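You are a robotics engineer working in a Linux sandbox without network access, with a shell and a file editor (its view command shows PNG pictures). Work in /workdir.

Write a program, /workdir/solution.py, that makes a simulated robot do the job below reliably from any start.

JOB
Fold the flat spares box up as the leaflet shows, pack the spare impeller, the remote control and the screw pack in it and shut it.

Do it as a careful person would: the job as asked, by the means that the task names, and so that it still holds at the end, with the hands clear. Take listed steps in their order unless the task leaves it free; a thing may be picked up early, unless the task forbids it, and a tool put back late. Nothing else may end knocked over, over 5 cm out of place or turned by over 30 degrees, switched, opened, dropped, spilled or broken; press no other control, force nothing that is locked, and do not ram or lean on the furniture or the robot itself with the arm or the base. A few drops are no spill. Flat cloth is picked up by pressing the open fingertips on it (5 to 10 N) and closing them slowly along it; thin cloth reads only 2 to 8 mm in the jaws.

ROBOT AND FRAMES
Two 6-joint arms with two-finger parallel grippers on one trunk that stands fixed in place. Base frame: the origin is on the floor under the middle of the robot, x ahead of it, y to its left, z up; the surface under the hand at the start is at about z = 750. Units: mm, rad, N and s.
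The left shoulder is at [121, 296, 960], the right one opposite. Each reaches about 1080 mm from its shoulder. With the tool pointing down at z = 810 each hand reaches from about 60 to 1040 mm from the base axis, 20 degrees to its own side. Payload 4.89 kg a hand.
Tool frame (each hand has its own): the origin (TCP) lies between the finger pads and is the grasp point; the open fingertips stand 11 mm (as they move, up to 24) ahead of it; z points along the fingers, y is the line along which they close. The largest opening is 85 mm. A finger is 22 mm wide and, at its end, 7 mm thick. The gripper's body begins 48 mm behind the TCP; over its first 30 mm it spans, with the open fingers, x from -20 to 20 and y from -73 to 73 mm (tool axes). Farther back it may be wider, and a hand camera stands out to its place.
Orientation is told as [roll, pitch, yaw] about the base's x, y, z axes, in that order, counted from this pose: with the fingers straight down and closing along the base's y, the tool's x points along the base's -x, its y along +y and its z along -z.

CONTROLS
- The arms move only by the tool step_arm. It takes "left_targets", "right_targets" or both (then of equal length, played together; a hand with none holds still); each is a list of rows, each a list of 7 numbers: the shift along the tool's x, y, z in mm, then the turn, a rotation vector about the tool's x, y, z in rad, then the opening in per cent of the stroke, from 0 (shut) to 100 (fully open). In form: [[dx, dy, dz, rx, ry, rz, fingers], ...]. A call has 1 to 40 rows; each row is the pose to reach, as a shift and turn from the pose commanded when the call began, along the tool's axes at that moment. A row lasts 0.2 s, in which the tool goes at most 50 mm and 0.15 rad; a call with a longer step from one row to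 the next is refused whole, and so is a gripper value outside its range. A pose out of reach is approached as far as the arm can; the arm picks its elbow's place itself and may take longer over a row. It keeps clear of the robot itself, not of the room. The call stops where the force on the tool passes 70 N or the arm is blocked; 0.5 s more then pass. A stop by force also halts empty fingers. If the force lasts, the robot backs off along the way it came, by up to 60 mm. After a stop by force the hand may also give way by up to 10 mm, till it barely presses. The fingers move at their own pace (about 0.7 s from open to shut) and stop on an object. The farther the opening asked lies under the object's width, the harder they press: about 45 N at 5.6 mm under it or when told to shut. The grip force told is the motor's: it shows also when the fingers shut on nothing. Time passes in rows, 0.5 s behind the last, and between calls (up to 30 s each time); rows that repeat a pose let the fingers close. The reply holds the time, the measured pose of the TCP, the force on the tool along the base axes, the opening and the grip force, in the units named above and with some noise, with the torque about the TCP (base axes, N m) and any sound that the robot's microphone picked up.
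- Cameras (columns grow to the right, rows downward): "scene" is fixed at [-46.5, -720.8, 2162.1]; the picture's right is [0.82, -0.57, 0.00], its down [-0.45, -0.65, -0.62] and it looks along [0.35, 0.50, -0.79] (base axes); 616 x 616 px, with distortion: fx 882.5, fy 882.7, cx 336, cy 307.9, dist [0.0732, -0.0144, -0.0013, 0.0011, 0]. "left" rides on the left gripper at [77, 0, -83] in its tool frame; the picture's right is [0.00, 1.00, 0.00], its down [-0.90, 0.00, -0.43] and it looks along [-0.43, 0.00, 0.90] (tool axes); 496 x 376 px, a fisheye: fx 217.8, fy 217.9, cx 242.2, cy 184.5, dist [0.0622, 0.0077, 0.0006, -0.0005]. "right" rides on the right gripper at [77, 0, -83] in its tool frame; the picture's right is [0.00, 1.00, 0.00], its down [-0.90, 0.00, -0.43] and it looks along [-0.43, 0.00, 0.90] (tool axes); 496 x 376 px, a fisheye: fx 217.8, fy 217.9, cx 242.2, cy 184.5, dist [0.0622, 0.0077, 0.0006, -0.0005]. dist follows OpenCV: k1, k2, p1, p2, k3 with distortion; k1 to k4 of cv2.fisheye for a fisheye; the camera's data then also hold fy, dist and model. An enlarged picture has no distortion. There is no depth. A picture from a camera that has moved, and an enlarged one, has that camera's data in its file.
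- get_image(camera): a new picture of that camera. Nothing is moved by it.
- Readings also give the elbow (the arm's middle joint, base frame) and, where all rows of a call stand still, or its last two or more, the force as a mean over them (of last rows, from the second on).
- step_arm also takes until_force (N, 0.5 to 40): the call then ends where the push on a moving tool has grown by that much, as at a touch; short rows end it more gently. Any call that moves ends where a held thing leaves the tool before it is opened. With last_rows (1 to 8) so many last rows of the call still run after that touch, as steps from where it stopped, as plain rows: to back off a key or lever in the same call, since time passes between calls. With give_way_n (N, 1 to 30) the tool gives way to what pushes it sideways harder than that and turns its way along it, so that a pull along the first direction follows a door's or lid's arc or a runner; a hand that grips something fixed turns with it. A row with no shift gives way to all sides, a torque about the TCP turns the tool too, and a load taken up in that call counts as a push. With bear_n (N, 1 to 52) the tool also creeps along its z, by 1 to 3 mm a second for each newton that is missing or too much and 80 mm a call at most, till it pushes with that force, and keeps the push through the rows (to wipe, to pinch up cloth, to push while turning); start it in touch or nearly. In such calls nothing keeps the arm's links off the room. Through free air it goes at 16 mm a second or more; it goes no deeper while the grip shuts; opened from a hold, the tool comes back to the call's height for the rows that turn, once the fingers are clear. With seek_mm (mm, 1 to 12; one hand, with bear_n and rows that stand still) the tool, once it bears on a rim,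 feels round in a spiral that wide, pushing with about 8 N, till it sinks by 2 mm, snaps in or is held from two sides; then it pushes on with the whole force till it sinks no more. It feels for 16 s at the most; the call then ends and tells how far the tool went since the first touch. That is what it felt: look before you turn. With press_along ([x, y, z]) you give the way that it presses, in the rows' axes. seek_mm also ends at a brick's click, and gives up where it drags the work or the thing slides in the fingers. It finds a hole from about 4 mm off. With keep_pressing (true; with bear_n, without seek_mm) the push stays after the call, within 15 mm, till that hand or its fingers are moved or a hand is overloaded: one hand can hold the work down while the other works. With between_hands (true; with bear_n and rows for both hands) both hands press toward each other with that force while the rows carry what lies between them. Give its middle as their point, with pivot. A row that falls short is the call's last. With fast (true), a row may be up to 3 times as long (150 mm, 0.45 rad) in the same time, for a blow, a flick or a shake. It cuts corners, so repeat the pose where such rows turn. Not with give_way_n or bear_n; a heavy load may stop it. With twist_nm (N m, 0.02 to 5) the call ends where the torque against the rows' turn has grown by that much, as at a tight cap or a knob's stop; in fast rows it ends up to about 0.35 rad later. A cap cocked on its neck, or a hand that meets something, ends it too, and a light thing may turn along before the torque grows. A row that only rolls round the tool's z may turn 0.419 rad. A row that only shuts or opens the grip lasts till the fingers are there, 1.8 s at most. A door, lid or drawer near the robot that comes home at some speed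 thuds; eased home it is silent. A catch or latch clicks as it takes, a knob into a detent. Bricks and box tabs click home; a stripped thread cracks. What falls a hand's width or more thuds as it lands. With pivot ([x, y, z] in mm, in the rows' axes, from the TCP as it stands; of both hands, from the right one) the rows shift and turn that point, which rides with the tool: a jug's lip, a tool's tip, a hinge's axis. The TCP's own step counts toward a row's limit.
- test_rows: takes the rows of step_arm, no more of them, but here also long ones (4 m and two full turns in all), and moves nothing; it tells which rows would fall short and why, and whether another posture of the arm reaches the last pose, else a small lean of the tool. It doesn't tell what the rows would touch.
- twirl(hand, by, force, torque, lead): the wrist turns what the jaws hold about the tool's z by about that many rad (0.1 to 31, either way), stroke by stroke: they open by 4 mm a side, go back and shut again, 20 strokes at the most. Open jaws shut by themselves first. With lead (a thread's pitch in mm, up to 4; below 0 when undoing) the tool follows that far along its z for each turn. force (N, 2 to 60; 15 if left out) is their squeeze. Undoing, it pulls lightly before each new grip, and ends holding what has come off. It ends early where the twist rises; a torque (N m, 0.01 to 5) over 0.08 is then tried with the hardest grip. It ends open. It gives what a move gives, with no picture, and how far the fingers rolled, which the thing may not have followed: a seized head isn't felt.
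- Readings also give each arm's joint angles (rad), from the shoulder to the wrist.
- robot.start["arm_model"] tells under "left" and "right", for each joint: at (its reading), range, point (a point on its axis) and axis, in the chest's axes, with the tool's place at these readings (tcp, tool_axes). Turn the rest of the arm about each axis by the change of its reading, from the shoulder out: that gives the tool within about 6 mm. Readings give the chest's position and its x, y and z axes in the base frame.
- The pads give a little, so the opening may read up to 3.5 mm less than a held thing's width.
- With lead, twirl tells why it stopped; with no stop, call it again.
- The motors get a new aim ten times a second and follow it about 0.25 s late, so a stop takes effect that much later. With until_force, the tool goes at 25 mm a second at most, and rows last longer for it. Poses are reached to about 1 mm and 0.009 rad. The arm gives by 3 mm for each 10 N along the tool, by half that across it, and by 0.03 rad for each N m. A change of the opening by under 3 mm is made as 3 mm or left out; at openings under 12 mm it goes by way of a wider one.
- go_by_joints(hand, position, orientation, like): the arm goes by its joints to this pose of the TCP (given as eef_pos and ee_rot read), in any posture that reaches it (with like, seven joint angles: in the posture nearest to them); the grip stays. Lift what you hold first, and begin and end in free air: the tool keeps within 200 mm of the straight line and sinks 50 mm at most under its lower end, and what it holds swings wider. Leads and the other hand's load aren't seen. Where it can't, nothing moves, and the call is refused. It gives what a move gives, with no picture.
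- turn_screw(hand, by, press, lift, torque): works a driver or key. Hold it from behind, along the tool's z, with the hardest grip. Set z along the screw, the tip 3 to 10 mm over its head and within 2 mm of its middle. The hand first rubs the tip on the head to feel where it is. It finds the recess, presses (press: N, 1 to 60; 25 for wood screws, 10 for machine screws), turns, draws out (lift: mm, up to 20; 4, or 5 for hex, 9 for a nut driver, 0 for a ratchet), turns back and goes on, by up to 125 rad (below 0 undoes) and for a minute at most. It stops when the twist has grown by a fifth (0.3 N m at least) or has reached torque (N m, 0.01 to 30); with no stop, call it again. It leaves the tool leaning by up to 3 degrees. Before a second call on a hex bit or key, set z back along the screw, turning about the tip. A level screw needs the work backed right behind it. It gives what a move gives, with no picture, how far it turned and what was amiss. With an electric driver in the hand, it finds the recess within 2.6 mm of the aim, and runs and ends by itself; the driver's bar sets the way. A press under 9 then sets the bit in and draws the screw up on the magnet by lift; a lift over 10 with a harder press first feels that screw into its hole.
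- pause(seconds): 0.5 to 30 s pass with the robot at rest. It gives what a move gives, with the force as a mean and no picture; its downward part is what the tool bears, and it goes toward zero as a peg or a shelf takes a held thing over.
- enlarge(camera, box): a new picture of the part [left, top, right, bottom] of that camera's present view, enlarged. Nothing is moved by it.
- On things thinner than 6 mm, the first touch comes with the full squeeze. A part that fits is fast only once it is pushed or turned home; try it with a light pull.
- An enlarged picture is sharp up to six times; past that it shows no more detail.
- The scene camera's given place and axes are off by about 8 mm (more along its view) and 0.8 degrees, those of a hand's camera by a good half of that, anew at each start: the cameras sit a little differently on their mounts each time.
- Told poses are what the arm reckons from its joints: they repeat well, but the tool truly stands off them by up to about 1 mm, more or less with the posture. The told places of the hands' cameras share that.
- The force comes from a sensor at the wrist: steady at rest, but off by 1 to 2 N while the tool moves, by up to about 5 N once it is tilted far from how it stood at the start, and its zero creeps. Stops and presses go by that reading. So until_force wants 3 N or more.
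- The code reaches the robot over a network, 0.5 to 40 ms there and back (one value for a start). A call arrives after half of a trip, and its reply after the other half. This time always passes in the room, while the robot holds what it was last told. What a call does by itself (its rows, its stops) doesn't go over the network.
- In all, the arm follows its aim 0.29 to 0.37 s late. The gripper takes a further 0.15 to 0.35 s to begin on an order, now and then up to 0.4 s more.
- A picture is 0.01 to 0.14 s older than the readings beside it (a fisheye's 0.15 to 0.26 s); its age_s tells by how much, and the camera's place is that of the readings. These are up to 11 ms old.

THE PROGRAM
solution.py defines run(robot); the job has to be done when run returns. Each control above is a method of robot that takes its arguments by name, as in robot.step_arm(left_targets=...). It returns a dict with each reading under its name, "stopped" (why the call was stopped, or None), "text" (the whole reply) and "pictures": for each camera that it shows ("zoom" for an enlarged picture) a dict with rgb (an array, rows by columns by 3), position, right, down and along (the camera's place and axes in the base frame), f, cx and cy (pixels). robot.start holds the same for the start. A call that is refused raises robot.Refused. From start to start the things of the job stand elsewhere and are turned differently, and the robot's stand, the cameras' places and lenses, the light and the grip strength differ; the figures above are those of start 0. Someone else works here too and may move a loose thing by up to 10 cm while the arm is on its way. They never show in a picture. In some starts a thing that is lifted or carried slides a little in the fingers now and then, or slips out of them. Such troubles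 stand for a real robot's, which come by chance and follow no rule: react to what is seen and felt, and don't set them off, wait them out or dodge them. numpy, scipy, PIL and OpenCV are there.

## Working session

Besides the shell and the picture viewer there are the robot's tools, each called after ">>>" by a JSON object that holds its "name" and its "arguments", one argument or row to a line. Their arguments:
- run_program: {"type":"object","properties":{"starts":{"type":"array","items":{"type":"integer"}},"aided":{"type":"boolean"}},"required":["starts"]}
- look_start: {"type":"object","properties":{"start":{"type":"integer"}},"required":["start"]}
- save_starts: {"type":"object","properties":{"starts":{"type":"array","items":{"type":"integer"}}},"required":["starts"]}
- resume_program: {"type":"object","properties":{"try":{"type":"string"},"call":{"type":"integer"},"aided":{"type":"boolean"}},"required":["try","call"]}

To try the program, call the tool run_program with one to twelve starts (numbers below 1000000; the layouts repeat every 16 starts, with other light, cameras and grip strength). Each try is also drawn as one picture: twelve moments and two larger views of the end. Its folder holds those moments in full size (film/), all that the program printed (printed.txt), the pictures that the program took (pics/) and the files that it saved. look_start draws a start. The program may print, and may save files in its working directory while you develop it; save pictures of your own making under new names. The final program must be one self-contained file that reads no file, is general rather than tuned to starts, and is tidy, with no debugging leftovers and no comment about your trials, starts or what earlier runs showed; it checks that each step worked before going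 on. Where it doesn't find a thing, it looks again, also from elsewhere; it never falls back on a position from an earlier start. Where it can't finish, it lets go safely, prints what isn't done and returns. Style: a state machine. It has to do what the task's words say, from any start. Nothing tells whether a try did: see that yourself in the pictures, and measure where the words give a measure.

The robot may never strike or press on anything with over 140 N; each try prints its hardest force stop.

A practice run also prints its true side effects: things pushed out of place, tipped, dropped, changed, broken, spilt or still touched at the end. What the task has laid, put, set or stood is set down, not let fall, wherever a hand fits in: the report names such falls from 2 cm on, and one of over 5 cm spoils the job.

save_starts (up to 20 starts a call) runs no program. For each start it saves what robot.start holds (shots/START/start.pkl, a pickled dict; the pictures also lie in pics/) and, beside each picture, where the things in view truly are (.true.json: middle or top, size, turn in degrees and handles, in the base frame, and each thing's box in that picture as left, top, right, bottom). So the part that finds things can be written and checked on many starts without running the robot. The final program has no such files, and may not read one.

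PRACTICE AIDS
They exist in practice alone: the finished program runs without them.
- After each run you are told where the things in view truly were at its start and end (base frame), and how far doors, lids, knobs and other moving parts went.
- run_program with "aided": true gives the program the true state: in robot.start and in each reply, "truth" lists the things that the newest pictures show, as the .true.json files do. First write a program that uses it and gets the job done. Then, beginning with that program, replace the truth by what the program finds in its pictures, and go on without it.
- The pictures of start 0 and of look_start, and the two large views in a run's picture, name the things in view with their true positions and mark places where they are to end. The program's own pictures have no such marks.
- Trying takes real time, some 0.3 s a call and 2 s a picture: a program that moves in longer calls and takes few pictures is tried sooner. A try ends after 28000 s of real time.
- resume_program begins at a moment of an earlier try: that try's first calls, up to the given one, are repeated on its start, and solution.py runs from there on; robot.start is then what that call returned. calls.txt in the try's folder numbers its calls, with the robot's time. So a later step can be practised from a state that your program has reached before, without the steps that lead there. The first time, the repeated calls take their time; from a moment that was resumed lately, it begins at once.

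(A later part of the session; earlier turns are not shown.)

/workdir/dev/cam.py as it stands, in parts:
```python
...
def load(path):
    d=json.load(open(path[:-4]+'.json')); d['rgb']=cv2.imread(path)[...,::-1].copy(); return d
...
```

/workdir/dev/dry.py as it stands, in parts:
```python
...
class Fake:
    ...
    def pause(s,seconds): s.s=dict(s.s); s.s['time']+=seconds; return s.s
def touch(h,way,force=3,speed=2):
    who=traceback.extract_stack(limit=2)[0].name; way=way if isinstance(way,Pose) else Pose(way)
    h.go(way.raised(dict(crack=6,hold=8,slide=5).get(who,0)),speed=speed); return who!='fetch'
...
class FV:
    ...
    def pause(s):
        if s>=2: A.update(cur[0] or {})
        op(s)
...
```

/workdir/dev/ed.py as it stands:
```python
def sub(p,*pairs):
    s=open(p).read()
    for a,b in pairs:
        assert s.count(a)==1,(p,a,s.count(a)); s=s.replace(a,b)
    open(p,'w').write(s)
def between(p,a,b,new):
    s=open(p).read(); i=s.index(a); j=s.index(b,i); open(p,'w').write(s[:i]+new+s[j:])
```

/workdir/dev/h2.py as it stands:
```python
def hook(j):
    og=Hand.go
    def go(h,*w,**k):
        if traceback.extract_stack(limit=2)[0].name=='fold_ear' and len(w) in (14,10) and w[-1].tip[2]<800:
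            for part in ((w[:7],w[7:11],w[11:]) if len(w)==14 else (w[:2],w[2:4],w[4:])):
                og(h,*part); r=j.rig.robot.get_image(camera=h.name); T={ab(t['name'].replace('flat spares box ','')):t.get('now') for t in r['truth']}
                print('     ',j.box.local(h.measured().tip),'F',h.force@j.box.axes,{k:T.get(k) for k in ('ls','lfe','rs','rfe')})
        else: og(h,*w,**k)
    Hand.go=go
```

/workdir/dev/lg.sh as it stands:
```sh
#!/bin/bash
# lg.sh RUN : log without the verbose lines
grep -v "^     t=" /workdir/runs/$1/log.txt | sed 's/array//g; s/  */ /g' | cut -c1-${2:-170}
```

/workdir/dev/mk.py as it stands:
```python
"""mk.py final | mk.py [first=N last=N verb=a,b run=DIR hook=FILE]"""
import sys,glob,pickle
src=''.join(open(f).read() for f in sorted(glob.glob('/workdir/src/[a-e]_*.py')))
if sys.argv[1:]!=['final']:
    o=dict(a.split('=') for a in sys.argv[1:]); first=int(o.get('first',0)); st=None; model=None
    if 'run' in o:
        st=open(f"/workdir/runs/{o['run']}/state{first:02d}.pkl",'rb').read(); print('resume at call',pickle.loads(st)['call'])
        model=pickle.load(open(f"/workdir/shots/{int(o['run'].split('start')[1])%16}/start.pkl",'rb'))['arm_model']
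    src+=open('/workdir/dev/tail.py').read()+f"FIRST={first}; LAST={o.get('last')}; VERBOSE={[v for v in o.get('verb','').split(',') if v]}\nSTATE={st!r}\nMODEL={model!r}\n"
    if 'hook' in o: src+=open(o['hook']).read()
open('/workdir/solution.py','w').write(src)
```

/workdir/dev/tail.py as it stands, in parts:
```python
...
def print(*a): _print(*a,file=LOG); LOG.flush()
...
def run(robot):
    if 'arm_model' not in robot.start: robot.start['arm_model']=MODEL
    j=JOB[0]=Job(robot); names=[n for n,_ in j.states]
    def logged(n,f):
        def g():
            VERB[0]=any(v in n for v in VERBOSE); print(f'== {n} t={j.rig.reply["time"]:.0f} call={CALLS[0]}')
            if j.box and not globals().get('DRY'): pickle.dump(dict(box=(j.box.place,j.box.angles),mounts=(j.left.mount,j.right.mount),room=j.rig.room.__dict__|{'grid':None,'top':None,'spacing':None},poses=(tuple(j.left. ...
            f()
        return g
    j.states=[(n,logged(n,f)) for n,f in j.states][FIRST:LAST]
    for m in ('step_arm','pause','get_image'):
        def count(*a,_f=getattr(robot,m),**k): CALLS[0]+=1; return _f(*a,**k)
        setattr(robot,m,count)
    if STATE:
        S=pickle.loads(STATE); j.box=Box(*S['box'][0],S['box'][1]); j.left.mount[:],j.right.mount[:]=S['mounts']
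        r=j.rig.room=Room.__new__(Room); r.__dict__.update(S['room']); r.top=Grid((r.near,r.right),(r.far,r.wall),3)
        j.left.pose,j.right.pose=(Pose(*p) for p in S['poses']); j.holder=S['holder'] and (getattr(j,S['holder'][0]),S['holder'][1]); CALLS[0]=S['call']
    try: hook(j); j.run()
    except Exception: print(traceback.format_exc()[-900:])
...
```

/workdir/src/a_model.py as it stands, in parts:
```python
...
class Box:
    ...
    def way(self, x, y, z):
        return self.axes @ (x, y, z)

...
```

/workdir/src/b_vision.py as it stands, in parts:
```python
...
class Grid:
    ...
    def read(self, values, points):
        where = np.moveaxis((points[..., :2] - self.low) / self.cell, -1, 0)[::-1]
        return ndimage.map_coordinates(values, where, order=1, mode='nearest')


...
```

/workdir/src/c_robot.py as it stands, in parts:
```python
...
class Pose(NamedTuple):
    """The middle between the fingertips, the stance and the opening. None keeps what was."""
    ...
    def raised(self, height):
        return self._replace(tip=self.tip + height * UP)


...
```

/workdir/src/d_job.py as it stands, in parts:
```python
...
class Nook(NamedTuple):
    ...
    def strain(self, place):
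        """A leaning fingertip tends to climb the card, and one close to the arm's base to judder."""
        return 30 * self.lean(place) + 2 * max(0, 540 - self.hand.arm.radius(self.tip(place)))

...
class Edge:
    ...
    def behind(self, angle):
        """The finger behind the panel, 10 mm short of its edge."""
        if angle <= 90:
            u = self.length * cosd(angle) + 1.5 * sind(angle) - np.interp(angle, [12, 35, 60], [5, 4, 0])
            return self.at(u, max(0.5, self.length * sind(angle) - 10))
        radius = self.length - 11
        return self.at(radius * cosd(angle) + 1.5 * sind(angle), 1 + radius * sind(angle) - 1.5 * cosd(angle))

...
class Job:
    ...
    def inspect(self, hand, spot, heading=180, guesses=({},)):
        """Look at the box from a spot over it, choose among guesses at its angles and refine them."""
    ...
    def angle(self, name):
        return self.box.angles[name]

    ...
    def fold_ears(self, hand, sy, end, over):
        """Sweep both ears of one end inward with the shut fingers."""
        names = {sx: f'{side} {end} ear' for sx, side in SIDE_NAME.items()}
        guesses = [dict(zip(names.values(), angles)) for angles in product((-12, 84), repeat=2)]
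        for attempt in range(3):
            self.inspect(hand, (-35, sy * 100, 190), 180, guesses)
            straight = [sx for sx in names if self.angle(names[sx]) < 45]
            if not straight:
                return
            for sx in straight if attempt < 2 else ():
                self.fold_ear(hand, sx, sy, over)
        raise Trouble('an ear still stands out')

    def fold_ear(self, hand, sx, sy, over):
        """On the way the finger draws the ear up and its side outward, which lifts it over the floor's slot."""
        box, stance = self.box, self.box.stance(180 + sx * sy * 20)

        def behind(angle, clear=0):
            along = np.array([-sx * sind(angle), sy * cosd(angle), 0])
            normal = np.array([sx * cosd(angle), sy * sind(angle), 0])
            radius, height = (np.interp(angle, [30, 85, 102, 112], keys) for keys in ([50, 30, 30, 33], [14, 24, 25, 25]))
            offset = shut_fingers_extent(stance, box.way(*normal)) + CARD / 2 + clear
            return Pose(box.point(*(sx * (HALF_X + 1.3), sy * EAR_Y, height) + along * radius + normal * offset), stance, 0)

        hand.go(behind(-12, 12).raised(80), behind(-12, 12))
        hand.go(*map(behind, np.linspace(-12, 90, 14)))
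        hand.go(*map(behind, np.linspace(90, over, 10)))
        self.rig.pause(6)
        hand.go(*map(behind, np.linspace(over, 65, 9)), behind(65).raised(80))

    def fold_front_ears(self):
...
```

```bash
cd /workdir && sed -i 's/return 30 \* self.lean(place)/return 60 * self.lean(place)/' src/d_job.py && python3 - <<'E'
exec(open('dev/ed.py').read())
sub('dev/mk.py',("; print('resume at call',pickle.loads(st)['call'])\n","""
        if 'call' in o:
            S=pickle.loads(st); S.update(call=int(o['call']),box=pickle.load(open(f"/workdir/runs/{o['run']}/snap{int(o['snap']):03d}.pkl",'rb'))['box'],poses=None,holder=None); st=pickle.dumps(S)
        print('resume at call',pickle.loads(st)['call'])
"""))
sub('dev/tail.py',("        j.left.pose,j.right.pose=(Pose(*p) for p in S['poses']); j.holder","        if S['poses']: j.left.pose,j.right.pose=(Pose(*p) for p in S['poses'])\n        j.holder"),
("if j.box and not globals().get('DRY'): pickle.dump(dict(box","if j.box and not globals().get('DRY') and n not in SEEN: SEEN[n]=0; pickle.dump(dict(box"))
E
python3 dev/dry.py "[10,15]" 2 | grep slide; python3 dev/mk.py first=3 last=6 run=048_start17 call=110 snap=23 hook=dev/h2.py; sed -n 108,113p runs/048_start17/calls.txt
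```

```text
  slide 53 [807. -82. 190.] [656. -61. 188.] [ 620. -188.  180.] [(1, -1, 0), (-1, 1, 0)] [530, 707] [0, 9] 1s
  slide 66 [705.  10. 209.] [602.   2. 185.] [ 620. -188.  180.] [(-1, -1, 0), (1, 1, 0)] [559, 455] [0, 0] 1s
resume at call 110
108 184.4 s step_arm
109 185.6 s step_arm
110 187.3 s step_arm
111 190.8 s step_arm
112 192.9 s step_arm
113 195.1 s step_arm
```

>>> {"name": "resume_program", "arguments": {
  "try": "048_start17",
  "call": 110,
  "aided": true
}}

```text
start 17: the program ran to its end; ended at 333 s after 87 calls; force stops 0; side effects: none; picture: runs/049_start17/film.png
truly, at the start (base frame, mm): flat spares box middle [530.0, -34.0, 751.0], turned 23.0 degrees; spare impeller middle [832.0, 288.0, 760.0], turned 40.0 degrees; flat spares box inside top [529.0, -33.0, 753.0], turned 23.0 degrees; remote control middle [722.0, 115.0, 758.0], turned -94.0 degrees; screw pack middle [656.0, 328.0, 760.0], turned 76.0 degrees; flat spares box right front ear middle [690.0, -83.0, 751.0], turned to -0.0 degrees (shut 90.0, open 0.0); flat spares box wall top middle [584.0, -161.0, 751.0], turned to -0.0 degrees (shut 90.0, open 0.0); flat spares box front wall middle [572.0, -134.0, 751.0], turned to -0.0 degrees (shut 90.0, open 0.0); flat spares box inner wall middle [596.0, -188.0, 751.0], turned to -0.0 degrees (shut 90.0, open 0.0); flat spares box right side middle [647.0, 16.0, 751.0], turned to 0.0 degrees (shut 90.0, open 0.0); flat spares box left front ear middle [454.0, -183.0, 751.0], turned to -0.0 degrees (shut 90.0, open 0.0); leaflet middle [938.0, -59.0, 883.0], turned -90.0 degrees; flat spares box right back ear middle [605.0, 115.0, 751.0], turned to 0.0 degrees (shut 90.0, open 0.0);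 flat spares box lid flap middle [408.0, 251.0, 751.0], turned to 0.0 degrees (shut 90.0, open 0.0); flat spares box left side middle [412.0, -85.0, 751.0], turned to 0.0 degrees (shut 90.0, open 0.0); flat spares box back wall middle [487.0, 65.0, 751.0], turned to -0.0 degrees (shut 90.0, open 0.0)
truly, at the end (base frame, mm): flat spares box middle [626.0, -123.0, 752.0], turned -179.0 degrees; spare impeller middle [831.0, 288.0, 761.0], turned 35.0 degrees; flat spares box inside top [626.0, -125.0, 753.0], turned -179.0 degrees; remote control middle [722.0, 115.0, 758.0], turned -94.0 degrees; screw pack middle [656.0, 328.0, 760.0], turned 76.0 degrees; flat spares box lid middle [629.0, -335.0, 752.0], turned to -0.0 degrees (shut 90.0, open 0.0); flat spares box right back ear middle [518.0, -232.0, 778.0], turned to -13.6 degrees (shut 90.0, open 0.0); flat spares box left back ear middle [736.0, -229.0, 778.0], turned to -11.9 degrees (shut 90.0, open 0.0); flat spares box back wall middle [627.0, -232.0, 752.0], turned to 0.0 degrees (shut 90.0, open 0.0); flat spares box lid flap middle [630.0, -433.0, 752.0], turned to 0.0 degrees (shut 90.0, open 0.0); flat spares box right lid wing middle [512.0, -340.0, 752.0], turned to 0.0 degrees (shut 90.0, open 0.0); flat spares box left lid wing middle [746.0, -336.0, 752.0], turned to 0.0 degrees (shut 90.0, open 0.0); flat spares box right side middle [524.0, -125.0, 778.0], turned to 88.8 degrees (shut 90.0, open 0.0); flat spares box left side middle [728.0, -122.0, 778.0], turned to 88.8 degrees (shut 90.0, open 0.0); flat spares box wall top middle [625.0, -45.0, 805.0], turned to 80.1 degrees (shut 90.0, open 0.0); leaflet middle [924.0, 173.0, 883.0], turned -115.0 degrees
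truly, parts that move: flat spares box right front ear turns from 90 (shut) to 0 (open) degrees: -0 at the start, -30.3 to 136.9 on the way, 89.6 at the end; flat spares box wall top turns from 90 (shut) to 0 (open) degrees: -0 at the start, -0 to 80.2 on the way, 80.1 at the end; flat spares box front wall turns from 90 (shut) to 0 (open) degrees: -0 at the start, -0 to 90.9 on the way, 89.5 at the end; flat spares box inner wall turns from 90 (shut) to 0 (open) degrees: -0 at the start, -0 to 119.1 on the way, 99 at the end; flat spares box right side turns from 90 (shut) to 0 (open) degrees: 0 at the start, 0 to 147.4 on the way, 88.8 at the end; flat spares box left front ear turns from 90 (shut) to 0 (open) degrees: -0 at the start, -27.9 to 137.3 on the way, 89.6 at the end; flat spares box right back ear turns from 90 (shut) to 0 (open) degrees: 0 at the start, -30.3 to 0 on the way, -13.6 at the end; flat spares box lid flap turns from 90 (shut) to 0 (open) degrees: 0 at the start, 0 to 0 on the way, 0 at the end
```

```bash
cd /workdir && dev/lg.sh 049_start17; python3 dev/mk.py first=3 last=6 run=048_start25 call=123 snap=27 hook=dev/h2.py
```

```text
== the front ears t=187 call=110
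 inspect #1 t=198 [ 624.9 -124. 180.4] err[ 0.9 -1. 0.4] ag0.97 ls=86/86 lfe=-12 lbe=-12/-12 rs=87/87 rfe=-13/-14 rbe=-14/-14
 [ -86.4 -126.2 13.9] F [-1.7 -0.9 -0.5] {'ls': 89.8, 'lfe': 33.5, 'rs': 86.7, 'rfe': None}
 [ -75.3 -108. 20.3] F [-1.3 -1.2 0.2] {'ls': 88.6, 'lfe': 66.6, 'rs': 86.7, 'rfe': -13.6}
 [-72.8 -94.8 23.3] F [-0.9 -1.2 -0.1] {'ls': 87.5, 'lfe': 90.4, 'rs': 86.7, 'rfe': -13.6}
 [-71.1 -91. 24.1] F [-1.1 -1.6 0.1] {'ls': 87.3, 'lfe': 96.2, 'rs': 86.7, 'rfe': -13.6}
 [-68.7 -83.8 24.6] F [-0.5 -1.2 0. ] {'ls': 87.5, 'lfe': 107.0, 'rs': 86.7, 'rfe': -13.6}
 [-69.8 -63.4 24.1] F [ 0.4 -0.7 0.6] {'ls': 82.3, 'lfe': 137.3, 'rs': 86.7, 'rfe': -13.6}
 [ 86.4 -125.7 14.3] F [ 0.2 -0.5 0.6] {'ls': 78.7, 'lfe': 80.7, 'rs': 90.9, 'rfe': 33.2}
 [ 75.2 -107.1 20.2] F [-0.4 -1.7 -0.2] {'ls': 78.7, 'lfe': 80.7, 'rs': 88.9, 'rfe': 67.3}
 [ 72.6 -93.6 23.3] F [-0.1 -1.5 0.4] {'ls': 78.7, 'lfe': 80.7, 'rs': 87.5, 'rfe': 91.3}
 [ 71. -91.1 24.1] F [-0.1 -1.2 0.4] {'ls': 78.7, 'lfe': 80.7, 'rs': 87.7, 'rfe': 95.8}
 [ 67.8 -83. 24.1] F [-0.1 -0.8 1.1] {'ls': 78.7, 'lfe': 80.7, 'rs': 87.7, 'rfe': 107.0}
 [ 69.2 -63. 24.9] F [-0.8 -0.8 0.8] {'ls': 78.7, 'lfe': 80.7, 'rs': 83.0, 'rfe': 136.9}
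 inspect #2 t=243 [ 625.8 -124. 180.6] err[ 0.8 0. -0.4] ag0.98 ls=80/79 lfe=84/81 rs=81/80 rfe=84/80
== the front wall t=243 call=150
 inspect #3 t=245 [ 625.8 -124.2 180.6] err[ 0.8 -0.2 -0.4] ag0.96
 inspect #4 t=274 [ 626. -125.1 180.7] err[-0. -0.1 -0.3] ag0.97 fw=47/47 wt=4/4 iw=14/14
== locking the inner wall t=274 call=166
 ! heard: click, click
 inspect #5 t=325 [ 626.4 -123.6 180.8] err[ 0.4 -0.6 -0.2] ag0.96 fw=89/90 wt=81/80 iw=98/99 ls=89/89 lfe=85/90 rs=89/89 rfe=85/90
The box is folded, packed and shut.
resume at call 123
```

>>> {"name": "resume_program", "arguments": {
  "try": "048_start25",
  "call": 123,
  "aided": true
}}

```text
start 25: the program ran to its end; ended at 344 s after 87 calls; force stops 0; side effects: none; picture: runs/050_start25/film.png
truly, at the start (base frame, mm): flat spares box middle [767.0, -32.0, 751.0], turned 15.0 degrees; spare impeller middle [963.0, 375.0, 760.0], turned 120.0 degrees; flat spares box inside top [766.0, -30.0, 753.0], turned 15.0 degrees; remote control middle [704.0, 430.0, 758.0], turned 40.0 degrees; screw pack middle [992.0, 215.0, 760.0], turned 162.0 degrees; flat spares box left front ear middle [672.0, -169.0, 751.0], turned to -0.0 degrees (shut 90.0, open 0.0); flat spares box left side middle [643.0, -66.0, 751.0], turned to 0.0 degrees (shut 90.0, open 0.0); flat spares box front wall middle [796.0, -136.0, 751.0], turned to -0.0 degrees (shut 90.0, open 0.0); flat spares box wall top middle [804.0, -165.0, 751.0], turned to -0.0 degrees (shut 90.0, open 0.0); flat spares box inner wall middle [811.0, -193.0, 751.0], turned to -0.0 degrees (shut 90.0, open 0.0); flat spares box lid flap middle [684.0, 267.0, 751.0], turned to 0.0 degrees (shut 90.0, open 0.0); flat spares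 box left lid wing middle [596.0, 144.0, 751.0], turned to 0.0 degrees (shut 90.0, open 0.0); flat spares box lid middle [710.0, 172.0, 751.0], turned to 0.0 degrees (shut 90.0, open 0.0); flat spares box left back ear middle [615.0, 38.0, 751.0], turned to 0.0 degrees (shut 90.0, open 0.0); flat spares box right front ear middle [919.0, -101.0, 751.0], turned to -0.0 degrees (shut 90.0, open 0.0); flat spares box back wall middle [738.0, 73.0, 751.0], turned to -0.0 degrees (shut 90.0, open 0.0)
truly, at the end (base frame, mm): flat spares box middle [634.0, -120.0, 752.0], turned 180.0 degrees; spare impeller middle [963.0, 375.0, 760.0], turned 120.0 degrees; flat spares box inside top [634.0, -122.0, 753.0], turned 180.0 degrees; remote control middle [704.0, 430.0, 758.0], turned 40.0 degrees; screw pack middle [992.0, 215.0, 760.0], turned 162.0 degrees; flat spares box lid middle [634.0, -331.0, 752.0], turned to -0.0 degrees (shut 90.0, open 0.0); flat spares box right back ear middle [525.0, -227.0, 778.0], turned to -12.6 degrees (shut 90.0, open 0.0); flat spares box lid flap middle [633.0, -430.0, 751.0], turned to 0.0 degrees (shut 90.0, open 0.0); flat spares box back wall middle [634.0, -228.0, 752.0], turned to 0.0 degrees (shut 90.0, open 0.0); flat spares box right lid wing middle [516.0, -334.0, 752.0], turned to 0.0 degrees (shut 90.0, open 0.0); flat spares box left back ear middle [742.0, -227.0, 778.0], turned to -12.2 degrees (shut 90.0, open 0.0); flat spares box left lid wing middle [751.0, -335.0, 752.0], turned to 0.0 degrees (shut 90.0, open 0.0); flat spares box right side middle [532.0, -120.0, 778.0], turned to 88.8 degrees (shut 90.0, open 0.0); flat spares box left side middle [736.0, -120.0, 778.0], turned to 88.8 degrees (shut 90.0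, open 0.0); flat spares box wall top middle [634.0, -42.0, 805.0], turned to 80.5 degrees (shut 90.0, open 0.0); flat spares box front wall middle [634.0, -38.0, 778.0], turned to 89.5 degrees (shut 90.0, open 0.0)
truly, parts that move: flat spares box left front ear turns from 90 (shut) to 0 (open) degrees: -0 at the start, -27.9 to 136.4 on the way, 89.6 at the end; flat spares box left side turns from 90 (shut) to 0 (open) degrees: 0 at the start, 0 to 146.5 on the way, 88.8 at the end; flat spares box front wall turns from 90 (shut) to 0 (open) degrees: -0 at the start, -0 to 91 on the way, 89.5 at the end; flat spares box wall top turns from 90 (shut) to 0 (open) degrees: -0 at the start, -0 to 80.6 on the way, 80.5 at the end; flat spares box inner wall turns from 90 (shut) to 0 (open) degrees: -0 at the start, -0 to 119.9 on the way, 98.6 at the end; flat spares box lid flap turns from 90 (shut) to 0 (open) degrees: 0 at the start, 0 to 0 on the way, 0 at the end; flat spares box left lid wing turns from 90 (shut) to 0 (open) degrees: 0 at the start, 0 to 0 on the way, 0 at the end; flat spares box lid turns from 90 (shut) to 0 (open) degrees: 0 at the start, 0 to 0 on the way, -0 at the end
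```

```bash
cd /workdir && dev/lg.sh 050_start25
```

```text
== the front ears t=198 call=123
 inspect #1 t=210 [ 631.9 -122.1 179.5] err[-1.1 -1.1 -0.5] ag0.98 ls=86/86 lfe=-12 lbe=-12/-12 rs=87/86 rfe=-12/-13 rbe=-13/-13
 [ -86.5 -127.1 14.8] F [-1.5 -0. -0.4] {'ls': 90.1, 'lfe': 33.9, 'rs': 86.4, 'rfe': None}
 [ -75.3 -108.1 20.7] F [-0.9 -1.3 -0.4] {'ls': 88.8, 'lfe': 67.9, 'rs': 86.4, 'rfe': -12.6}
 [-73.2 -94.9 24.2] F [-0.9 -1.2 -0.5] {'ls': 86.8, 'lfe': 90.6, 'rs': 86.4, 'rfe': -12.6}
 [-71.5 -91.3 24.8] F [-0.7 -0.6 0.6] {'ls': 86.9, 'lfe': 96.3, 'rs': 86.4, 'rfe': -12.6}
 [-69.2 -83.9 25.1] F [-0.4 -1.2 0.1] {'ls': 87.2, 'lfe': 106.7, 'rs': 86.4, 'rfe': -12.6}
 [-70.1 -63.4 25.1] F [ 0. -0.6 0.7] {'ls': 82.3, 'lfe': 136.4, 'rs': 86.4, 'rfe': -12.6}
 [ 86.3 -126.7 15.1] F [ 0.9 0.3 -0.5] {'ls': 79.3, 'lfe': 79.7, 'rs': 89.6, 'rfe': 32.2}
 [ 75.5 -107.4 20.7] F [-0.2 -1.3 0.6] {'ls': 79.3, 'lfe': 79.7, 'rs': 88.5, 'rfe': 66.6}
 [ 72.8 -93.8 24. ] F [ 0.5 -0.8 0.2] {'ls': 79.3, 'lfe': 79.7, 'rs': 86.7, 'rfe': 91.7}
 [ 71.9 -90.8 24.5] F [-0.2 -1.3 -0.2] {'ls': 79.3, 'lfe': 79.7, 'rs': 86.8, 'rfe': 97.0}
 [ 69.2 -82.9 24.7] F [-0.2 -1. 0.5] {'ls': 79.3, 'lfe': 79.7, 'rs': 86.8, 'rfe': 108.6}
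 [ 69.3 -63.1 25. ] F [-0.6 -1.2 0.2] {'ls': 79.3, 'lfe': 79.7, 'rs': 82.5, 'rfe': 138.3}
 inspect #2 t=254 [ 632.9 -122.2 179.7] err[-1.1 -1.2 -0.3] ag0.96 ls=80/79 lfe=84/80 rs=80/79 rfe=84/81
== the front wall t=254 call=163
 inspect #3 t=256 [ 633. -122.6 179.7] err[-1. -1.6 -0.3] ag0.96
 inspect #4 t=286 [ 633.3 -123.5 179.7] err[-0.7 -1.5 -0.3] ag0.97 fw=46/46 wt=4/4 iw=14/14
== locking the inner wall t=286 call=179
 ! heard: click, click
 inspect #5 t=336 [ 633.4 -120.7 179.8] err[-0.6 -0.7 -0.2] ag0.97 fw=91/90 wt=31/80 iw=51/99 ls=90/89 lfe=85/90 rs=89/89 rfe=85/90
The box is folded, packed and shut.
```

```bash
cd /workdir && python3 - <<'E'
exec(open('dev/ed.py').read())
sub('src/d_job.py',
("""        for attempt in range(3):
            self.inspect(hand, (-35, sy * 100, 190), 180, guesses)
            straight = [sx for sx in names if self.angle(names[sx]) < 45]
            if not straight:
                return
            for sx in straight if attempt < 2 else ():
                self.fold_ear(hand, sx, sy, over)
""","""        caught = []
        for last in (False, False, False, True):
            self.inspect(hand, (-35, sy * 100, 190), 180, guesses)
            undone = [sx for sx in names if self.angle(names[sx]) < 45 or sx in caught]
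            if not undone:
                return
            caught = [sx for sx in undone if last or not self.fold_ear(hand, sx, sy, over)]
"""),
('''        """On the way the finger draws the ear up and its side outward, which lifts it over the floor's slot."""
''','''        """Tells whether the ear went all the way.

        The finger draws the ear up and its side outward as it goes, or the ear would catch in the floor's slot.
        """
'''),
("""        hand.go(*map(behind, np.linspace(-12, 90, 14)))
        hand.go(*map(behind, np.linspace(90, over, 10)))
        self.rig.pause(6)
        hand.go(*map(behind, np.linspace(over, 65, 9)), behind(65).raised(80))
""","""        hand.go(*map(behind, np.linspace(-12, 85, 14)))
        caught = hand.touch(*map(behind, np.linspace(90, over, 12)), force=9, speed=5)
        if not caught:
            self.rig.pause(6)
        hand.go(*map(behind, np.linspace(95 if caught else over, 65, 9)), behind(65).raised(80))
        return not caught
"""))
sub('dev/dry.py',("def touch(h,way,force=3,speed=2):\n    who=traceback.extract_stack(limit=2)[0].name; way=","def touch(h,way,*more,force=3,speed=2):\n    who=traceback.extract_stack(limit=2)[0].name\n    if more: return h.go(way,*more)\n    way="))
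E
python3 dev/dry.py "[1,9]" | cut -c1-200; python3 dev/mk.py verb=lining,pack,shut,lock
```

```text
start 1 262.0 580.0 -616.0 842
  slide 141 [503.  29.  23.] [ 650. -260.   65.] [ 617. -188.  180.] [(1, 1, 1), (-1, 1, 1)] [595, 454] [0, 0] 1s
  ok 618.0 [205.   0.   0.   0.] [-39.  -9.  90.] [176.   0.   0.   0.] [45. 27. 90.] [256.   0.   0.   0.] [ 48. -33.  90.]
start 9 434.0 576.0 -620.0 1046
  slide 126 [749.  34.  15.] [650.  60. 107.] [ 624. -188.  180.] [(1, 1, 1), (-1, 1, 1)] [533, 603] [0, 0] 1s
  ok 612.0 [165.   0.   0.   0.] [-39.  -9.  90.] [130.  -6.   0.   0.] [45. 30. 90.] [162.  12.   0.   0.] [ 48. -33.  90.]
```

>>> {"name": "run_program", "arguments": {
  "starts": [17,25,27,30,24,16],
  "aided": true
}}

```text
start 17: the program ran to its end; ended at 689 s after 384 calls; force stops 0; side effects: none; picture: runs/051_start17/film.png
truly, at the start (base frame, mm): flat spares box middle [530.0, -34.0, 751.0], turned 23.0 degrees; spare impeller middle [832.0, 288.0, 760.0], turned 40.0 degrees; flat spares box inside top [529.0, -33.0, 753.0], turned 23.0 degrees; remote control middle [722.0, 115.0, 758.0], turned -94.0 degrees; screw pack middle [656.0, 328.0, 760.0], turned 76.0 degrees; flat spares box right front ear middle [690.0, -83.0, 751.0], turned to -0.0 degrees (shut 90.0, open 0.0); flat spares box wall top middle [584.0, -161.0, 751.0], turned to -0.0 degrees (shut 90.0, open 0.0); flat spares box front wall middle [572.0, -134.0, 751.0], turned to -0.0 degrees (shut 90.0, open 0.0); flat spares box inner wall middle [596.0, -188.0, 751.0], turned to -0.0 degrees (shut 90.0, open 0.0); flat spares box right side middle [647.0, 16.0, 751.0], turned to 0.0 degrees (shut 90.0, open 0.0); flat spares box left front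 ear middle [454.0, -183.0, 751.0], turned to -0.0 degrees (shut 90.0, open 0.0); leaflet middle [938.0, -59.0, 883.0], turned -90.0 degrees; flat spares box right back ear middle [605.0, 115.0, 751.0], turned to 0.0 degrees (shut 90.0, open 0.0); flat spares box lid flap middle [408.0, 251.0, 751.0], turned to 0.0 degrees (shut 90.0, open 0.0); flat spares box left side middle [412.0, -85.0, 751.0], turned to 0.0 degrees (shut 90.0, open 0.0); flat spares box back wall middle [487.0, 65.0, 751.0], turned to -0.0 degrees (shut 90.0, open 0.0)
truly, at the end (base frame, mm): flat spares box middle [630.0, -124.0, 751.0], turned -180.0 degrees; spare impeller middle [830.0, 287.0, 760.0], turned 32.0 degrees; flat spares box inside top [630.0, -125.0, 753.0], turned -180.0 degrees; remote control middle [722.0, 115.0, 758.0], turned -94.0 degrees; screw pack middle [656.0, 328.0, 760.0], turned 76.0 degrees; flat spares box lid flap middle [631.0, -383.0, 877.0], turned to 62.8 degrees (shut 90.0, open 0.0); flat spares box right lid wing middle [535.0, -311.0, 836.0], turned to 93.0 degrees (shut 90.0, open 0.0); flat spares box lid middle [631.0, -317.0, 817.0], turned to -0.7 degrees (shut 90.0, open 0.0); flat spares box left lid wing middle [727.0, -310.0, 836.0], turned to 92.5 degrees (shut 90.0, open 0.0); flat spares box back wall middle [630.0, -228.0, 765.0], turned to 30.6 degrees (shut 90.0, open 0.0); flat spares box right back ear middle [557.0, -205.0, 779.0], turned to 85.5 degrees (shut 90.0, open 0.0); flat spares box left back ear middle [703.0, -204.0, 779.0], turned to 85.5 degrees (shut 90.0, open 0.0); flat spares box right side middle [528.0, -124.0, 778.0], turned to 88.8 degrees (shut 90.0, open 0.0); flat spares box left side middle [732.0,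 -123.0, 778.0], turned to 88.8 degrees (shut 90.0, open 0.0); flat spares box wall top middle [629.0, -45.0, 805.0], turned to 80.7 degrees (shut 90.0, open 0.0); leaflet middle [924.0, 173.0, 883.0], turned -115.0 degrees
truly, parts that move: flat spares box right front ear turns from 90 (shut) to 0 (open) degrees: -0 at the start, -28.3 to 138.5 on the way, 89.6 at the end; flat spares box wall top turns from 90 (shut) to 0 (open) degrees: -0 at the start, -0 to 80.7 on the way, 80.7 at the end; flat spares box front wall turns from 90 (shut) to 0 (open) degrees: -0 at the start, -0 to 90.9 on the way, 89.5 at the end; flat spares box inner wall turns from 90 (shut) to 0 (open) degrees: -0 at the start, -0 to 119.4 on the way, 98.4 at the end; flat spares box right side turns from 90 (shut) to 0 (open) degrees: 0 at the start, 0 to 147 on the way, 88.8 at the end; flat spares box left front ear turns from 90 (shut) to 0 (open) degrees: -0 at the start, -27.9 to 137.7 on the way, 89.6 at the end; flat spares box right back ear turns from 90 (shut) to 0 (open) degrees: 0 at the start, -28.2 to 145.5 on the way, 85.5 at the end; flat spares box lid flap turns from 90 (shut) to 0 (open) degrees: 0 at the start, 0 to 111.9 on the way, 62.8 at the end

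start 25: the program ran to its end; ended at 895 s after 507 calls; force stops 0; side effects: none; picture: runs/051_start25/film.png
truly, at the start (base frame, mm): flat spares box middle [767.0, -32.0, 751.0], turned 15.0 degrees; spare impeller middle [963.0, 375.0, 760.0], turned 120.0 degrees; flat spares box inside top [766.0, -30.0, 753.0], turned 15.0 degrees; remote control middle [704.0, 430.0, 758.0], turned 40.0 degrees; screw pack middle [992.0, 215.0, 760.0], turned 162.0 degrees; flat spares box left front ear middle [672.0, -169.0, 751.0], turned to -0.0 degrees (shut 90.0, open 0.0); flat spares box left side middle [643.0, -66.0, 751.0], turned to 0.0 degrees (shut 90.0, open 0.0); flat spares box front wall middle [796.0, -136.0, 751.0], turned to -0.0 degrees (shut 90.0, open 0.0); flat spares box wall top middle [804.0, -165.0, 751.0], turned to -0.0 degrees (shut 90.0, open 0.0); flat spares box inner wall middle [811.0, -193.0, 751.0], turned to -0.0 degrees (shut 90.0, open 0.0); flat spares box lid flap middle [684.0, 267.0, 751.0], turned to 0.0 degrees (shut 90.0, open 0.0); flat spares box left lid wing middle [596.0, 144.0, 751.0], turned to 0.0 degrees (shut 90.0, open 0.0); flat spares box lid middle [710.0, 172.0, 751.0], turned to 0.0 degrees (shut 90.0, open 0.0); flat spares box left back ear middle [615.0, 38.0, 751.0], turned to 0.0 degrees (shut 90.0, open 0.0); flat spares box right front ear middle [919.0, -101.0, 751.0], turned to -0.0 degrees (shut 90.0, open 0.0); flat spares box back wall middle [738.0, 73.0, 751.0], turned to -0.0 degrees (shut 90.0, open 0.0)
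truly, at the end (base frame, mm): flat spares box middle [642.0, -117.0, 751.0], turned 178.0 degrees; spare impeller middle [689.0, -109.0, 763.0], turned 47.0 degrees; flat spares box inside top [642.0, -118.0, 753.0], turned 178.0 degrees; remote control middle [597.0, -144.0, 761.0], turned -3.0 degrees; screw pack middle [649.0, 56.0, 760.0], turned -93.0 degrees; flat spares box lid flap middle [632.0, -372.0, 882.0], turned to 62.6 degrees (shut 90.0, open 0.0); flat spares box right lid wing middle [539.0, -297.0, 839.0], turned to 93.1 degrees (shut 90.0, open 0.0); flat spares box lid middle [635.0, -308.0, 820.0], turned to -0.4 degrees (shut 90.0, open 0.0); flat spares box left lid wing middle [731.0, -304.0, 839.0], turned to 92.1 degrees (shut 90.0, open 0.0); flat spares box back wall middle [638.0, -221.0, 766.0], turned to 31.9 degrees (shut 90.0, open 0.0); flat spares box right back ear middle [566.0, -194.0, 779.0], turned to 86.3 degrees (shut 90.0, open 0.0); flat spares box left back ear middle [712.0, -201.0, 779.0], turned to 84.3 degrees (shut 90.0, open 0.0); flat spares box right side middle [541.0, -112.0, 778.0], turned to 88.9 degrees (shut 90.0, open 0.0); flat spares box wall top middle [646.0, -38.0, 805.0], turned to 80.9 degrees (shut 90.0, open 0.0); flat spares box left side middle [744.0, -121.0, 778.0], turned to 88.9 degrees (shut 90.0, open 0.0); flat spares box front wall middle [646.0, -35.0, 778.0], turned to 89.5 degrees (shut 90.0, open 0.0)
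truly, parts that move: flat spares box left front ear turns from 90 (shut) to 0 (open) degrees: -0 at the start, -27.9 to 137.2 on the way, 89.6 at the end; flat spares box left side turns from 90 (shut) to 0 (open) degrees: 0 at the start, 0 to 146.7 on the way, 88.9 at the end; flat spares box front wall turns from 90 (shut) to 0 (open) degrees: -0 at the start, -0 to 91.1 on the way, 89.5 at the end; flat spares box wall top turns from 90 (shut) to 0 (open) degrees: -0 at the start, -0 to 80.9 on the way, 80.9 at the end; flat spares box inner wall turns from 90 (shut) to 0 (open) degrees: -0 at the start, -0 to 117.1 on the way, 98.3 at the end; flat spares box lid flap turns from 90 (shut) to 0 (open) degrees: 0 at the start, 0 to 111.2 on the way, 62.6 at the end; flat spares box left lid wing turns from 90 (shut) to 0 (open) degrees: 0 at the start, 0 to 155.6 on the way, 92.1 at the end; flat spares box lid turns from 90 (shut) to 0 (open) degrees: 0 at the start, -0.4 to 11 on the way, -0.4 at the end

start 27: the program ran to its end; ended at 943 s after 528 calls; force stops 0; side effects: none; picture: runs/051_start27/film.png
truly, at the start (base frame, mm): flat spares box middle [781.0, 3.0, 751.0], turned 11.0 degrees; spare impeller middle [993.0, 388.0, 760.0], turned -90.0 degrees; flat spares box inside top [781.0, 4.0, 753.0], turned 11.0 degrees; remote control middle [828.0, 405.0, 758.0], turned -61.0 degrees; screw pack middle [748.0, 423.0, 760.0], turned 88.0 degrees; flat spares box left front ear middle [676.0, -128.0, 751.0], turned to -0.0 degrees (shut 90.0, open 0.0); flat spares box left side middle [655.0, -22.0, 751.0], turned to 0.0 degrees (shut 90.0, open 0.0); flat spares box left back ear middle [635.0, 84.0, 751.0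], turned to 0.0 degrees (shut 90.0, open 0.0); flat spares box front wall middle [802.0, -104.0, 751.0], turned to -0.0 degrees (shut 90.0, open 0.0); flat spares box lid flap middle [722.0, 307.0, 751.0], turned to 0.0 degrees (shut 90.0, open 0.0); flat spares box wall top middle [808.0, -133.0, 751.0], turned to -0.0 degrees (shut 90.0, open 0.0); flat spares box inner wall middle [813.0, -162.0, 751.0], turned to -0.0 degrees (shut 90.0, open 0.0); flat spares box left lid wing middle [625.0, 191.0, 751.0], turned to 0.0 degrees (shut 90.0, open 0.0); flat spares box back wall middle [760.0, 109.0, 751.0], turned to -0.0 degrees (shut 90.0, open 0.0); flat spares box lid middle [741.0, 210.0, 751.0], turned to 0.0 degrees (shut 90.0, open 0.0)
truly, at the end (base frame, mm): flat spares box middle [642.0, -122.0, 751.0], turned 180.0 degrees; spare impeller middle [681.0, -108.0, 763.0], turned 171.0 degrees; flat spares box inside top [642.0, -124.0, 753.0], turned 180.0 degrees; remote control middle [597.0, -148.0, 761.0], turned 179.0 degrees; screw pack middle [644.0, 53.0, 760.0], turned -91.0 degrees; flat spares box lid flap middle [641.0, -380.0, 878.0], turned to 63.0 degrees (shut 90.0, open 0.0); flat spares box right lid wing middle [545.0, -308.0, 837.0], turned to 92.5 degrees (shut 90.0, open 0.0); flat spares box lid middle [641.0, -315.0, 818.0], turned to -0.6 degrees (shut 90.0, open 0.0); flat spares box left lid wing middle [737.0, -308.0, 837.0], turned to 93.3 degrees (shut 90.0, open 0.0); flat spares box back wall middle [642.0, -227.0, 765.0], turned to 31.0 degrees (shut 90.0, open 0.0); flat spares box right back ear middle [569.0, -202.0, 779.0], turned to 86.1 degrees (shut 90.0, open 0.0); flat spares box left back ear middle [714.0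, -203.0, 779.0], turned to 85.5 degrees (shut 90.0, open 0.0); flat spares box right side middle [540.0, -122.0, 778.0], turned to 88.8 degrees (shut 90.0, open 0.0); flat spares box left side middle [744.0, -123.0, 778.0], turned to 88.8 degrees (shut 90.0, open 0.0); flat spares box wall top middle [642.0, -44.0, 805.0], turned to 80.5 degrees (shut 90.0, open 0.0); flat spares box front wall middle [642.0, -40.0, 778.0], turned to 89.5 degrees (shut 90.0, open 0.0)
truly, parts that move: flat spares box left front ear turns from 90 (shut) to 0 (open) degrees: -0 at the start, -27.9 to 137.8 on the way, 89.6 at the end; flat spares box left side turns from 90 (shut) to 0 (open) degrees: 0 at the start, 0 to 146.8 on the way, 88.8 at the end; flat spares box left back ear turns from 90 (shut) to 0 (open) degrees: 0 at the start, -27.9 to 145.8 on the way, 85.5 at the end; flat spares box front wall turns from 90 (shut) to 0 (open) degrees: -0 at the start, -0 to 90.9 on the way, 89.5 at the end; flat spares box lid flap turns from 90 (shut) to 0 (open) degrees: 0 at the start, 0 to 112.2 on the way, 63 at the end; flat spares box wall top turns from 90 (shut) to 0 (open) degrees: -0 at the start, -0 to 80.5 on the way, 80.5 at the end; flat spares box inner wall turns from 90 (shut) to 0 (open) degrees: -0 at the start, -0 to 116 on the way, 98.6 at the end; flat spares box left lid wing turns from 90 (shut) to 0 (open) degrees: 0 at the start, 0 to 157.5 on the way, 93.3 at the end

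start 30: the program ran to its end; ended at 961 s after 555 calls; force stops 0; side effects: none; picture: runs/051_start30/film.png
truly, at the start (base frame, mm): flat spares box middle [647.0, -46.0, 751.0], turned 49.0 degrees; spare impeller middle [872.0, 394.0, 760.0], turned -166.0 degrees; flat spares box inside top [645.0, -45.0, 753.0], turned 49.0 degrees; remote control middle [647.0, 287.0, 758.0], turned -173.0 degrees; screw pack middle [784.0, 235.0, 760.0], turned -6.0 degrees; flat spares box left side middle [563.0, -143.0, 751.0], turned to 0.0 degrees (shut 90.0, open 0.0); flat spares box left back ear middle [482.0, -73.0, 751.0], turned to 0.0 degrees (shut 90.0, open 0.0); flat spares box left front ear middle [645.0, -213.0, 751.0], turned to -0.0 degrees (shut 90.0, open 0.0); flat spares box right lid wing middle [560.0, 183.0, 751.0], turned to 0.0 degrees (shut 90.0, open 0.0); flat spares box back wall middle [564.0, 24.0, 751.0], turned to -0.0 degrees (shut 90.0, open 0.0); flat spares box front wall middle [729.0, -116.0, 751.0], turned to -0.0 degrees (shut 90.0, open 0.0); flat spares box left lid wing middle [407.0, 4.0, 751.0], turned to 0.0 degrees (shut 90.0, open 0.0); flat spares box wall top middle [752.0, -136.0, 751.0], turned to -0.0 degrees (shut 90.0, open 0.0); flat spares box inner wall middle [774.0, -155.0, 751.0], turned to -0.0 degrees (shut 90.0, open 0.0); flat spares box right back ear middle [648.0, 121.0, 751.0], turned to 0.0 degrees (shut 90.0, open 0.0); flat spares box lid middle [486.0, 91.0, 751.0], turned to 0.0 degrees (shut 90.0, open 0.0)
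truly, at the end (base frame, mm): flat spares box middle [623.0, -117.0, 751.0], turned -179.0 degrees; spare impeller middle [660.0, -102.0, 763.0], turned 170.0 degrees; flat spares box inside top [623.0, -119.0, 753.0], turned -179.0 degrees; remote control middle [578.0, -145.0, 761.0], turned -179.0 degrees; screw pack middle [619.0, 58.0, 760.0], turned -88.0 degrees; flat spares box lid flap middle [629.0, -374.0, 880.0], turned to 62.9 degrees (shut 90.0, open 0.0); flat spares box right lid wing middle [531.0, -304.0, 838.0], turned to 93.1 degrees (shut 90.0, open 0.0); flat spares box lid middle [627.0, -310.0, 818.0], turned to -0.5 degrees (shut 90.0, open 0.0); flat spares box left lid wing middle [723.0, -300.0, 838.0], turned to 92.8 degrees (shut 90.0, open 0.0); flat spares box back wall middle [625.0, -221.0, 765.0], turned to 31.4 degrees (shut 90.0, open 0.0); flat spares box right back ear middle [552.0, -199.0, 779.0], turned to 86.3 degrees (shut 90.0, open 0.0); flat spares box left back ear middle [698.0, -196.0, 779.0], turned to 85.8 degrees (shut 90.0, open 0.0); flat spares box right side middle [521.0, -119.0, 778.0], turned to 88.9 degrees (shut 90.0, open 0.0); flat spares box left side middle [725.0, -115.0, 778.0], turned to 88.9 degrees (shut 90.0, open 0.0); flat spares box wall top middle [621.0, -39.0, 805.0], turned to 80.6 degrees (shut 90.0, open 0.0); flat spares box front wall middle [621.0, -35.0, 778.0], turned to 89.5 degrees (shut 90.0, open 0.0)
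truly, parts that move: flat spares box left side turns from 90 (shut) to 0 (open) degrees: 0 at the start, 0 to 146.7 on the way, 88.9 at the end; flat spares box left back ear turns from 90 (shut) to 0 (open) degrees: 0 at the start, -27.9 to 145.8 on the way, 85.8 at the end; flat spares box left front ear turns from 90 (shut) to 0 (open) degrees: -0 at the start, -27.9 to 136.6 on the way, 89.6 at the end; flat spares box right lid wing turns from 90 (shut) to 0 (open) degrees: 0 at the start, 0 to 157.3 on the way, 93.1 at the end; flat spares box back wall turns from 90 (shut) to 0 (open) degrees: -0 at the start, -0.2 to 33.2 on the way, 31.4 at the end; flat spares box front wall turns from 90 (shut) to 0 (open) degrees: -0 at the start, -0 to 91 on the way, 89.5 at the end; flat spares box left lid wing turns from 90 (shut) to 0 (open) degrees: 0 at the start, 0 to 156.8 on the way, 92.8 at the end; flat spares box wall top turns from 90 (shut) to 0 (open) degrees: -0 at the start, -0 to 80.6 on the way, 80.6 at the end

start 24: the program ran to its end; ended at 731 s after 390 calls; force stops 0; side effects: kit impeller was dropped, not set down; spare impeller was let fall 6 cm into its place; picture: runs/051_start24/film.png
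truly, at the start (base frame, mm): flat spares box middle [627.0, 75.0, 751.0], turned 96.0 degrees; spare impeller middle [747.0, 454.0, 760.0], turned -11.0 degrees; flat spares box inside top [626.0, 75.0, 753.0], turned 96.0 degrees; remote control middle [887.0, 292.0, 758.0], turned 176.0 degrees; screw pack middle [772.0, 323.0, 760.0], turned 51.0 degrees; flat spares box left side middle [641.0, -53.0, 751.0], turned to 0.0 degrees (shut 90.0, open 0.0); flat spares box left back ear middle [534.0, -64.0, 751.0], turned to 0.0 degrees (shut 90.0, open 0.0); flat spares box left front ear middle [748.0, -41.0, 751.0], turned to -0.0 degrees (shut 90.0, open 0.0); flat spares box back wall middle [520.0, 64.0, 751.0], turned to -0.0 degrees (shut 90.0, open 0.0); flat spares box front wall middle [735.0, 86.0, 751.0], turned to -0.0 degrees (shut 90.0, open 0.0); flat spares box wall top middle [765.0, 89.0, 751.0], turned to -0.0 degrees (shut 90.0, open 0.0); flat spares box left lid wing middle [426.0, -64.0, 751.0], turned to 0.0 degrees (shut 90.0, open 0.0); flat spares box inner wall middle [794.0, 92.0, 751.0], turned to -0.0 degrees (shut 90.0, open 0.0); flat spares box lid middle [417.0, 53.0, 751.0], turned to 0.0 degrees (shut 90.0, open 0.0); flat spares box right side middle [614.0, 202.0, 751.0], turned to 0.0 degrees (shut 90.0, open 0.0); flat spares box right back ear middle [507.0, 191.0, 751.0], turned to 0.0 degrees (shut 90.0, open 0.0)
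truly, at the end (base frame, mm): flat spares box middle [624.0, -119.0, 751.0], turned -179.0 degrees; spare impeller middle [658.0, -109.0, 763.0], turned -80.0 degrees; flat spares box inside top [624.0, -121.0, 753.0], turned -179.0 degrees; remote control middle [580.0, -147.0, 761.0], turned 91.0 degrees; screw pack middle [575.0, -89.0, 763.0], turned -89.0 degrees; flat spares box back wall middle [625.0, -201.0, 778.0], turned to 90.0 degrees (shut 90.0, open 0.0); flat spares box right back ear middle [553.0, -199.0, 778.0], turned to 89.6 degrees (shut 90.0, open 0.0); flat spares box left back ear middle [698.0, -196.0, 778.0], turned to 89.6 degrees (shut 90.0, open 0.0); flat spares box lid middle [624.0, -124.0, 802.0], turned to 91.8 degrees (shut 90.0, open 0.0); flat spares box right lid wing middle [528.0, -123.0, 782.0], turned to 93.0 degrees (shut 90.0, open 0.0); flat spares box left lid wing middle [720.0, -120.0, 782.0], turned to 92.8 degrees (shut 90.0, open 0.0); flat spares box right side middle [522.0, -121.0, 778.0], turned to 89.4 degrees (shut 90.0, open 0.0); flat spares box left side middle [725.0, -117.0, 778.0], turned to 89.4 degrees (shut 90.0, open 0.0); flat spares box wall top middle [622.0, -41.0, 805.0], turned to 80.6 degrees (shut 90.0, open 0.0); flat spares box front wall middle [622.0, -37.0, 778.0], turned to 89.5 degrees (shut 90.0, open 0.0); flat spares box inner wall middle [622.0, -45.0, 780.0], turned to 98.5 degrees (shut 90.0, open 0.0)
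truly, parts that move: flat spares box left side turns from 90 (shut) to 0 (open) degrees: 0 at the start, 0 to 146.7 on the way, 89.4 at the end; flat spares box left back ear turns from 90 (shut) to 0 (open) degrees: 0 at the start, -27.9 to 145.4 on the way, 89.6 at the end; flat spares box left front ear turns from 90 (shut) to 0 (open) degrees: -0 at the start, -27.9 to 136.5 on the way, 89.6 at the end; flat spares box back wall turns from 90 (shut) to 0 (open) degrees: -0 at the start, -0.2 to 90.5 on the way, 90 at the end; flat spares box front wall turns from 90 (shut) to 0 (open) degrees: -0 at the start, -0 to 91 on the way, 89.5 at the end; flat spares box wall top turns from 90 (shut) to 0 (open) degrees: -0 at the start, -0 to 80.6 on the way, 80.6 at the end; flat spares box left lid wing turns from 90 (shut) to 0 (open) degrees: 0 at the start, 0 to 156.9 on the way, 92.8 at the end; flat spares box inner wall turns from 90 (shut) to 0 (open) degrees: -0 at the start, -0 to 119.7 on the way, 98.5 at the end

start 16: the program ran to its end; ended at 132 s after 132 calls; force stops 0; side effects: none; picture: runs/051_start16/film.png
truly, at the start (base frame, mm): flat spares box middle [593.0, 72.0, 751.0], turned 125.0 degrees; spare impeller middle [717.0, 354.0, 760.0], turned 172.0 degrees; flat spares box inside top [592.0, 71.0, 753.0], turned 125.0 degrees; remote control middle [781.0, 533.0, 758.0], turned 59.0 degrees; screw pack middle [572.0, 396.0, 760.0], turned -139.0 degrees; flat spares box back wall middle [504.0, 11.0, 751.0], turned to -0.0 degrees (shut 90.0, open 0.0); flat spares box left back ear middle [578.0, -94.0, 751.0], turned to 0.0 degrees (shut 90.0, open 0.0); flat spares box left side middle [666.0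, -33.0, 751.0], turned to 0.0 degrees (shut 90.0, open 0.0); flat spares box lid middle [419.0, -48.0, 751.0], turned to 0.0 degrees (shut 90.0, open 0.0); flat spares box right back ear middle [432.0, 116.0, 751.0], turned to 0.0 degrees (shut 90.0, open 0.0); flat spares box right side middle [520.0, 178.0, 751.0], turned to 0.0 degrees (shut 90.0, open 0.0); flat spares box front wall middle [682.0, 134.0, 751.0], turned to -0.0 degrees (shut 90.0, open 0.0); flat spares box left lid wing middle [483.0, -147.0, 751.0], turned to 0.0 degrees (shut 90.0, open 0.0); flat spares box left front ear middle [754.0, 28.0, 751.0], turned to -0.0 degrees (shut 90.0, open 0.0); flat spares box wall top middle [707.0, 151.0, 751.0], turned to -0.0 degrees (shut 90.0, open 0.0); flat spares box right lid wing middle [350.0, 47.0, 751.0], turned to 0.0 degrees (shut 90.0, open 0.0)
truly, at the end (base frame, mm): flat spares box middle [593.0, 72.0, 751.0], turned 125.0 degrees; spare impeller middle [717.0, 354.0, 760.0], turned 172.0 degrees; flat spares box inside top [592.0, 71.0, 753.0], turned 125.0 degrees; remote control middle [781.0, 533.0, 758.0], turned 59.0 degrees; screw pack middle [572.0, 396.0, 760.0], turned -139.0 degrees; flat spares box right front ear middle [608.0, 239.0, 751.0], turned to -0.0 degrees (shut 90.0, open 0.0); flat spares box right side middle [520.0, 178.0, 751.0], turned to 0.0 degrees (shut 90.0, open 0.0); flat spares box front wall middle [682.0, 134.0, 751.0], turned to -0.0 degrees (shut 90.0, open 0.0); flat spares box wall top middle [707.0, 151.0, 751.0], turned to -0.0 degrees (shut 90.0, open 0.0); flat spares box inner wall middle [731.0, 168.0, 751.0], turned to -0.0 degrees (shut 90.0, open 0.0); flat spares box right back ear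 middle [432.0, 116.0, 751.0], turned to 0.0 degrees (shut 90.0, open 0.0); flat spares box left lid wing middle [483.0, -147.0, 751.0], turned to 0.0 degrees (shut 90.0, open 0.0); flat spares box left back ear middle [578.0, -94.0, 751.0], turned to 0.0 degrees (shut 90.0, open 0.0); flat spares box left front ear middle [754.0, 28.0, 751.0], turned to -0.0 degrees (shut 90.0, open 0.0); flat spares box back wall middle [504.0, 11.0, 751.0], turned to -0.0 degrees (shut 90.0, open 0.0); flat spares box left side middle [666.0, -33.0, 751.0], turned to 0.0 degrees (shut 90.0, open 0.0)
truly, parts that move: flat spares box back wall turns from 90 (shut) to 0 (open) degrees: -0 at the start, -0 to -0 on the way, -0 at the end; flat spares box left back ear turns from 90 (shut) to 0 (open) degrees: 0 at the start, 0 to 0 on the way, 0 at the end; flat spares box left side turns from 90 (shut) to 0 (open) degrees: 0 at the start, 0 to 0 on the way, 0 at the end; flat spares box lid turns from 90 (shut) to 0 (open) degrees: 0 at the start, 0 to 0 on the way, 0 at the end; flat spares box right back ear turns from 90 (shut) to 0 (open) degrees: 0 at the start, 0 to 0 on the way, 0 at the end; flat spares box right side turns from 90 (shut) to 0 (open) degrees: 0 at the start, 0 to 0 on the way, 0 at the end; flat spares box front wall turns from 90 (shut) to 0 (open) degrees: -0 at the start, -0 to -0 on the way, -0 at the end; flat spares box left lid wing turns from 90 (shut) to 0 (open) degrees: 0 at the start, 0 to 0 on the way, 0 at the end
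```

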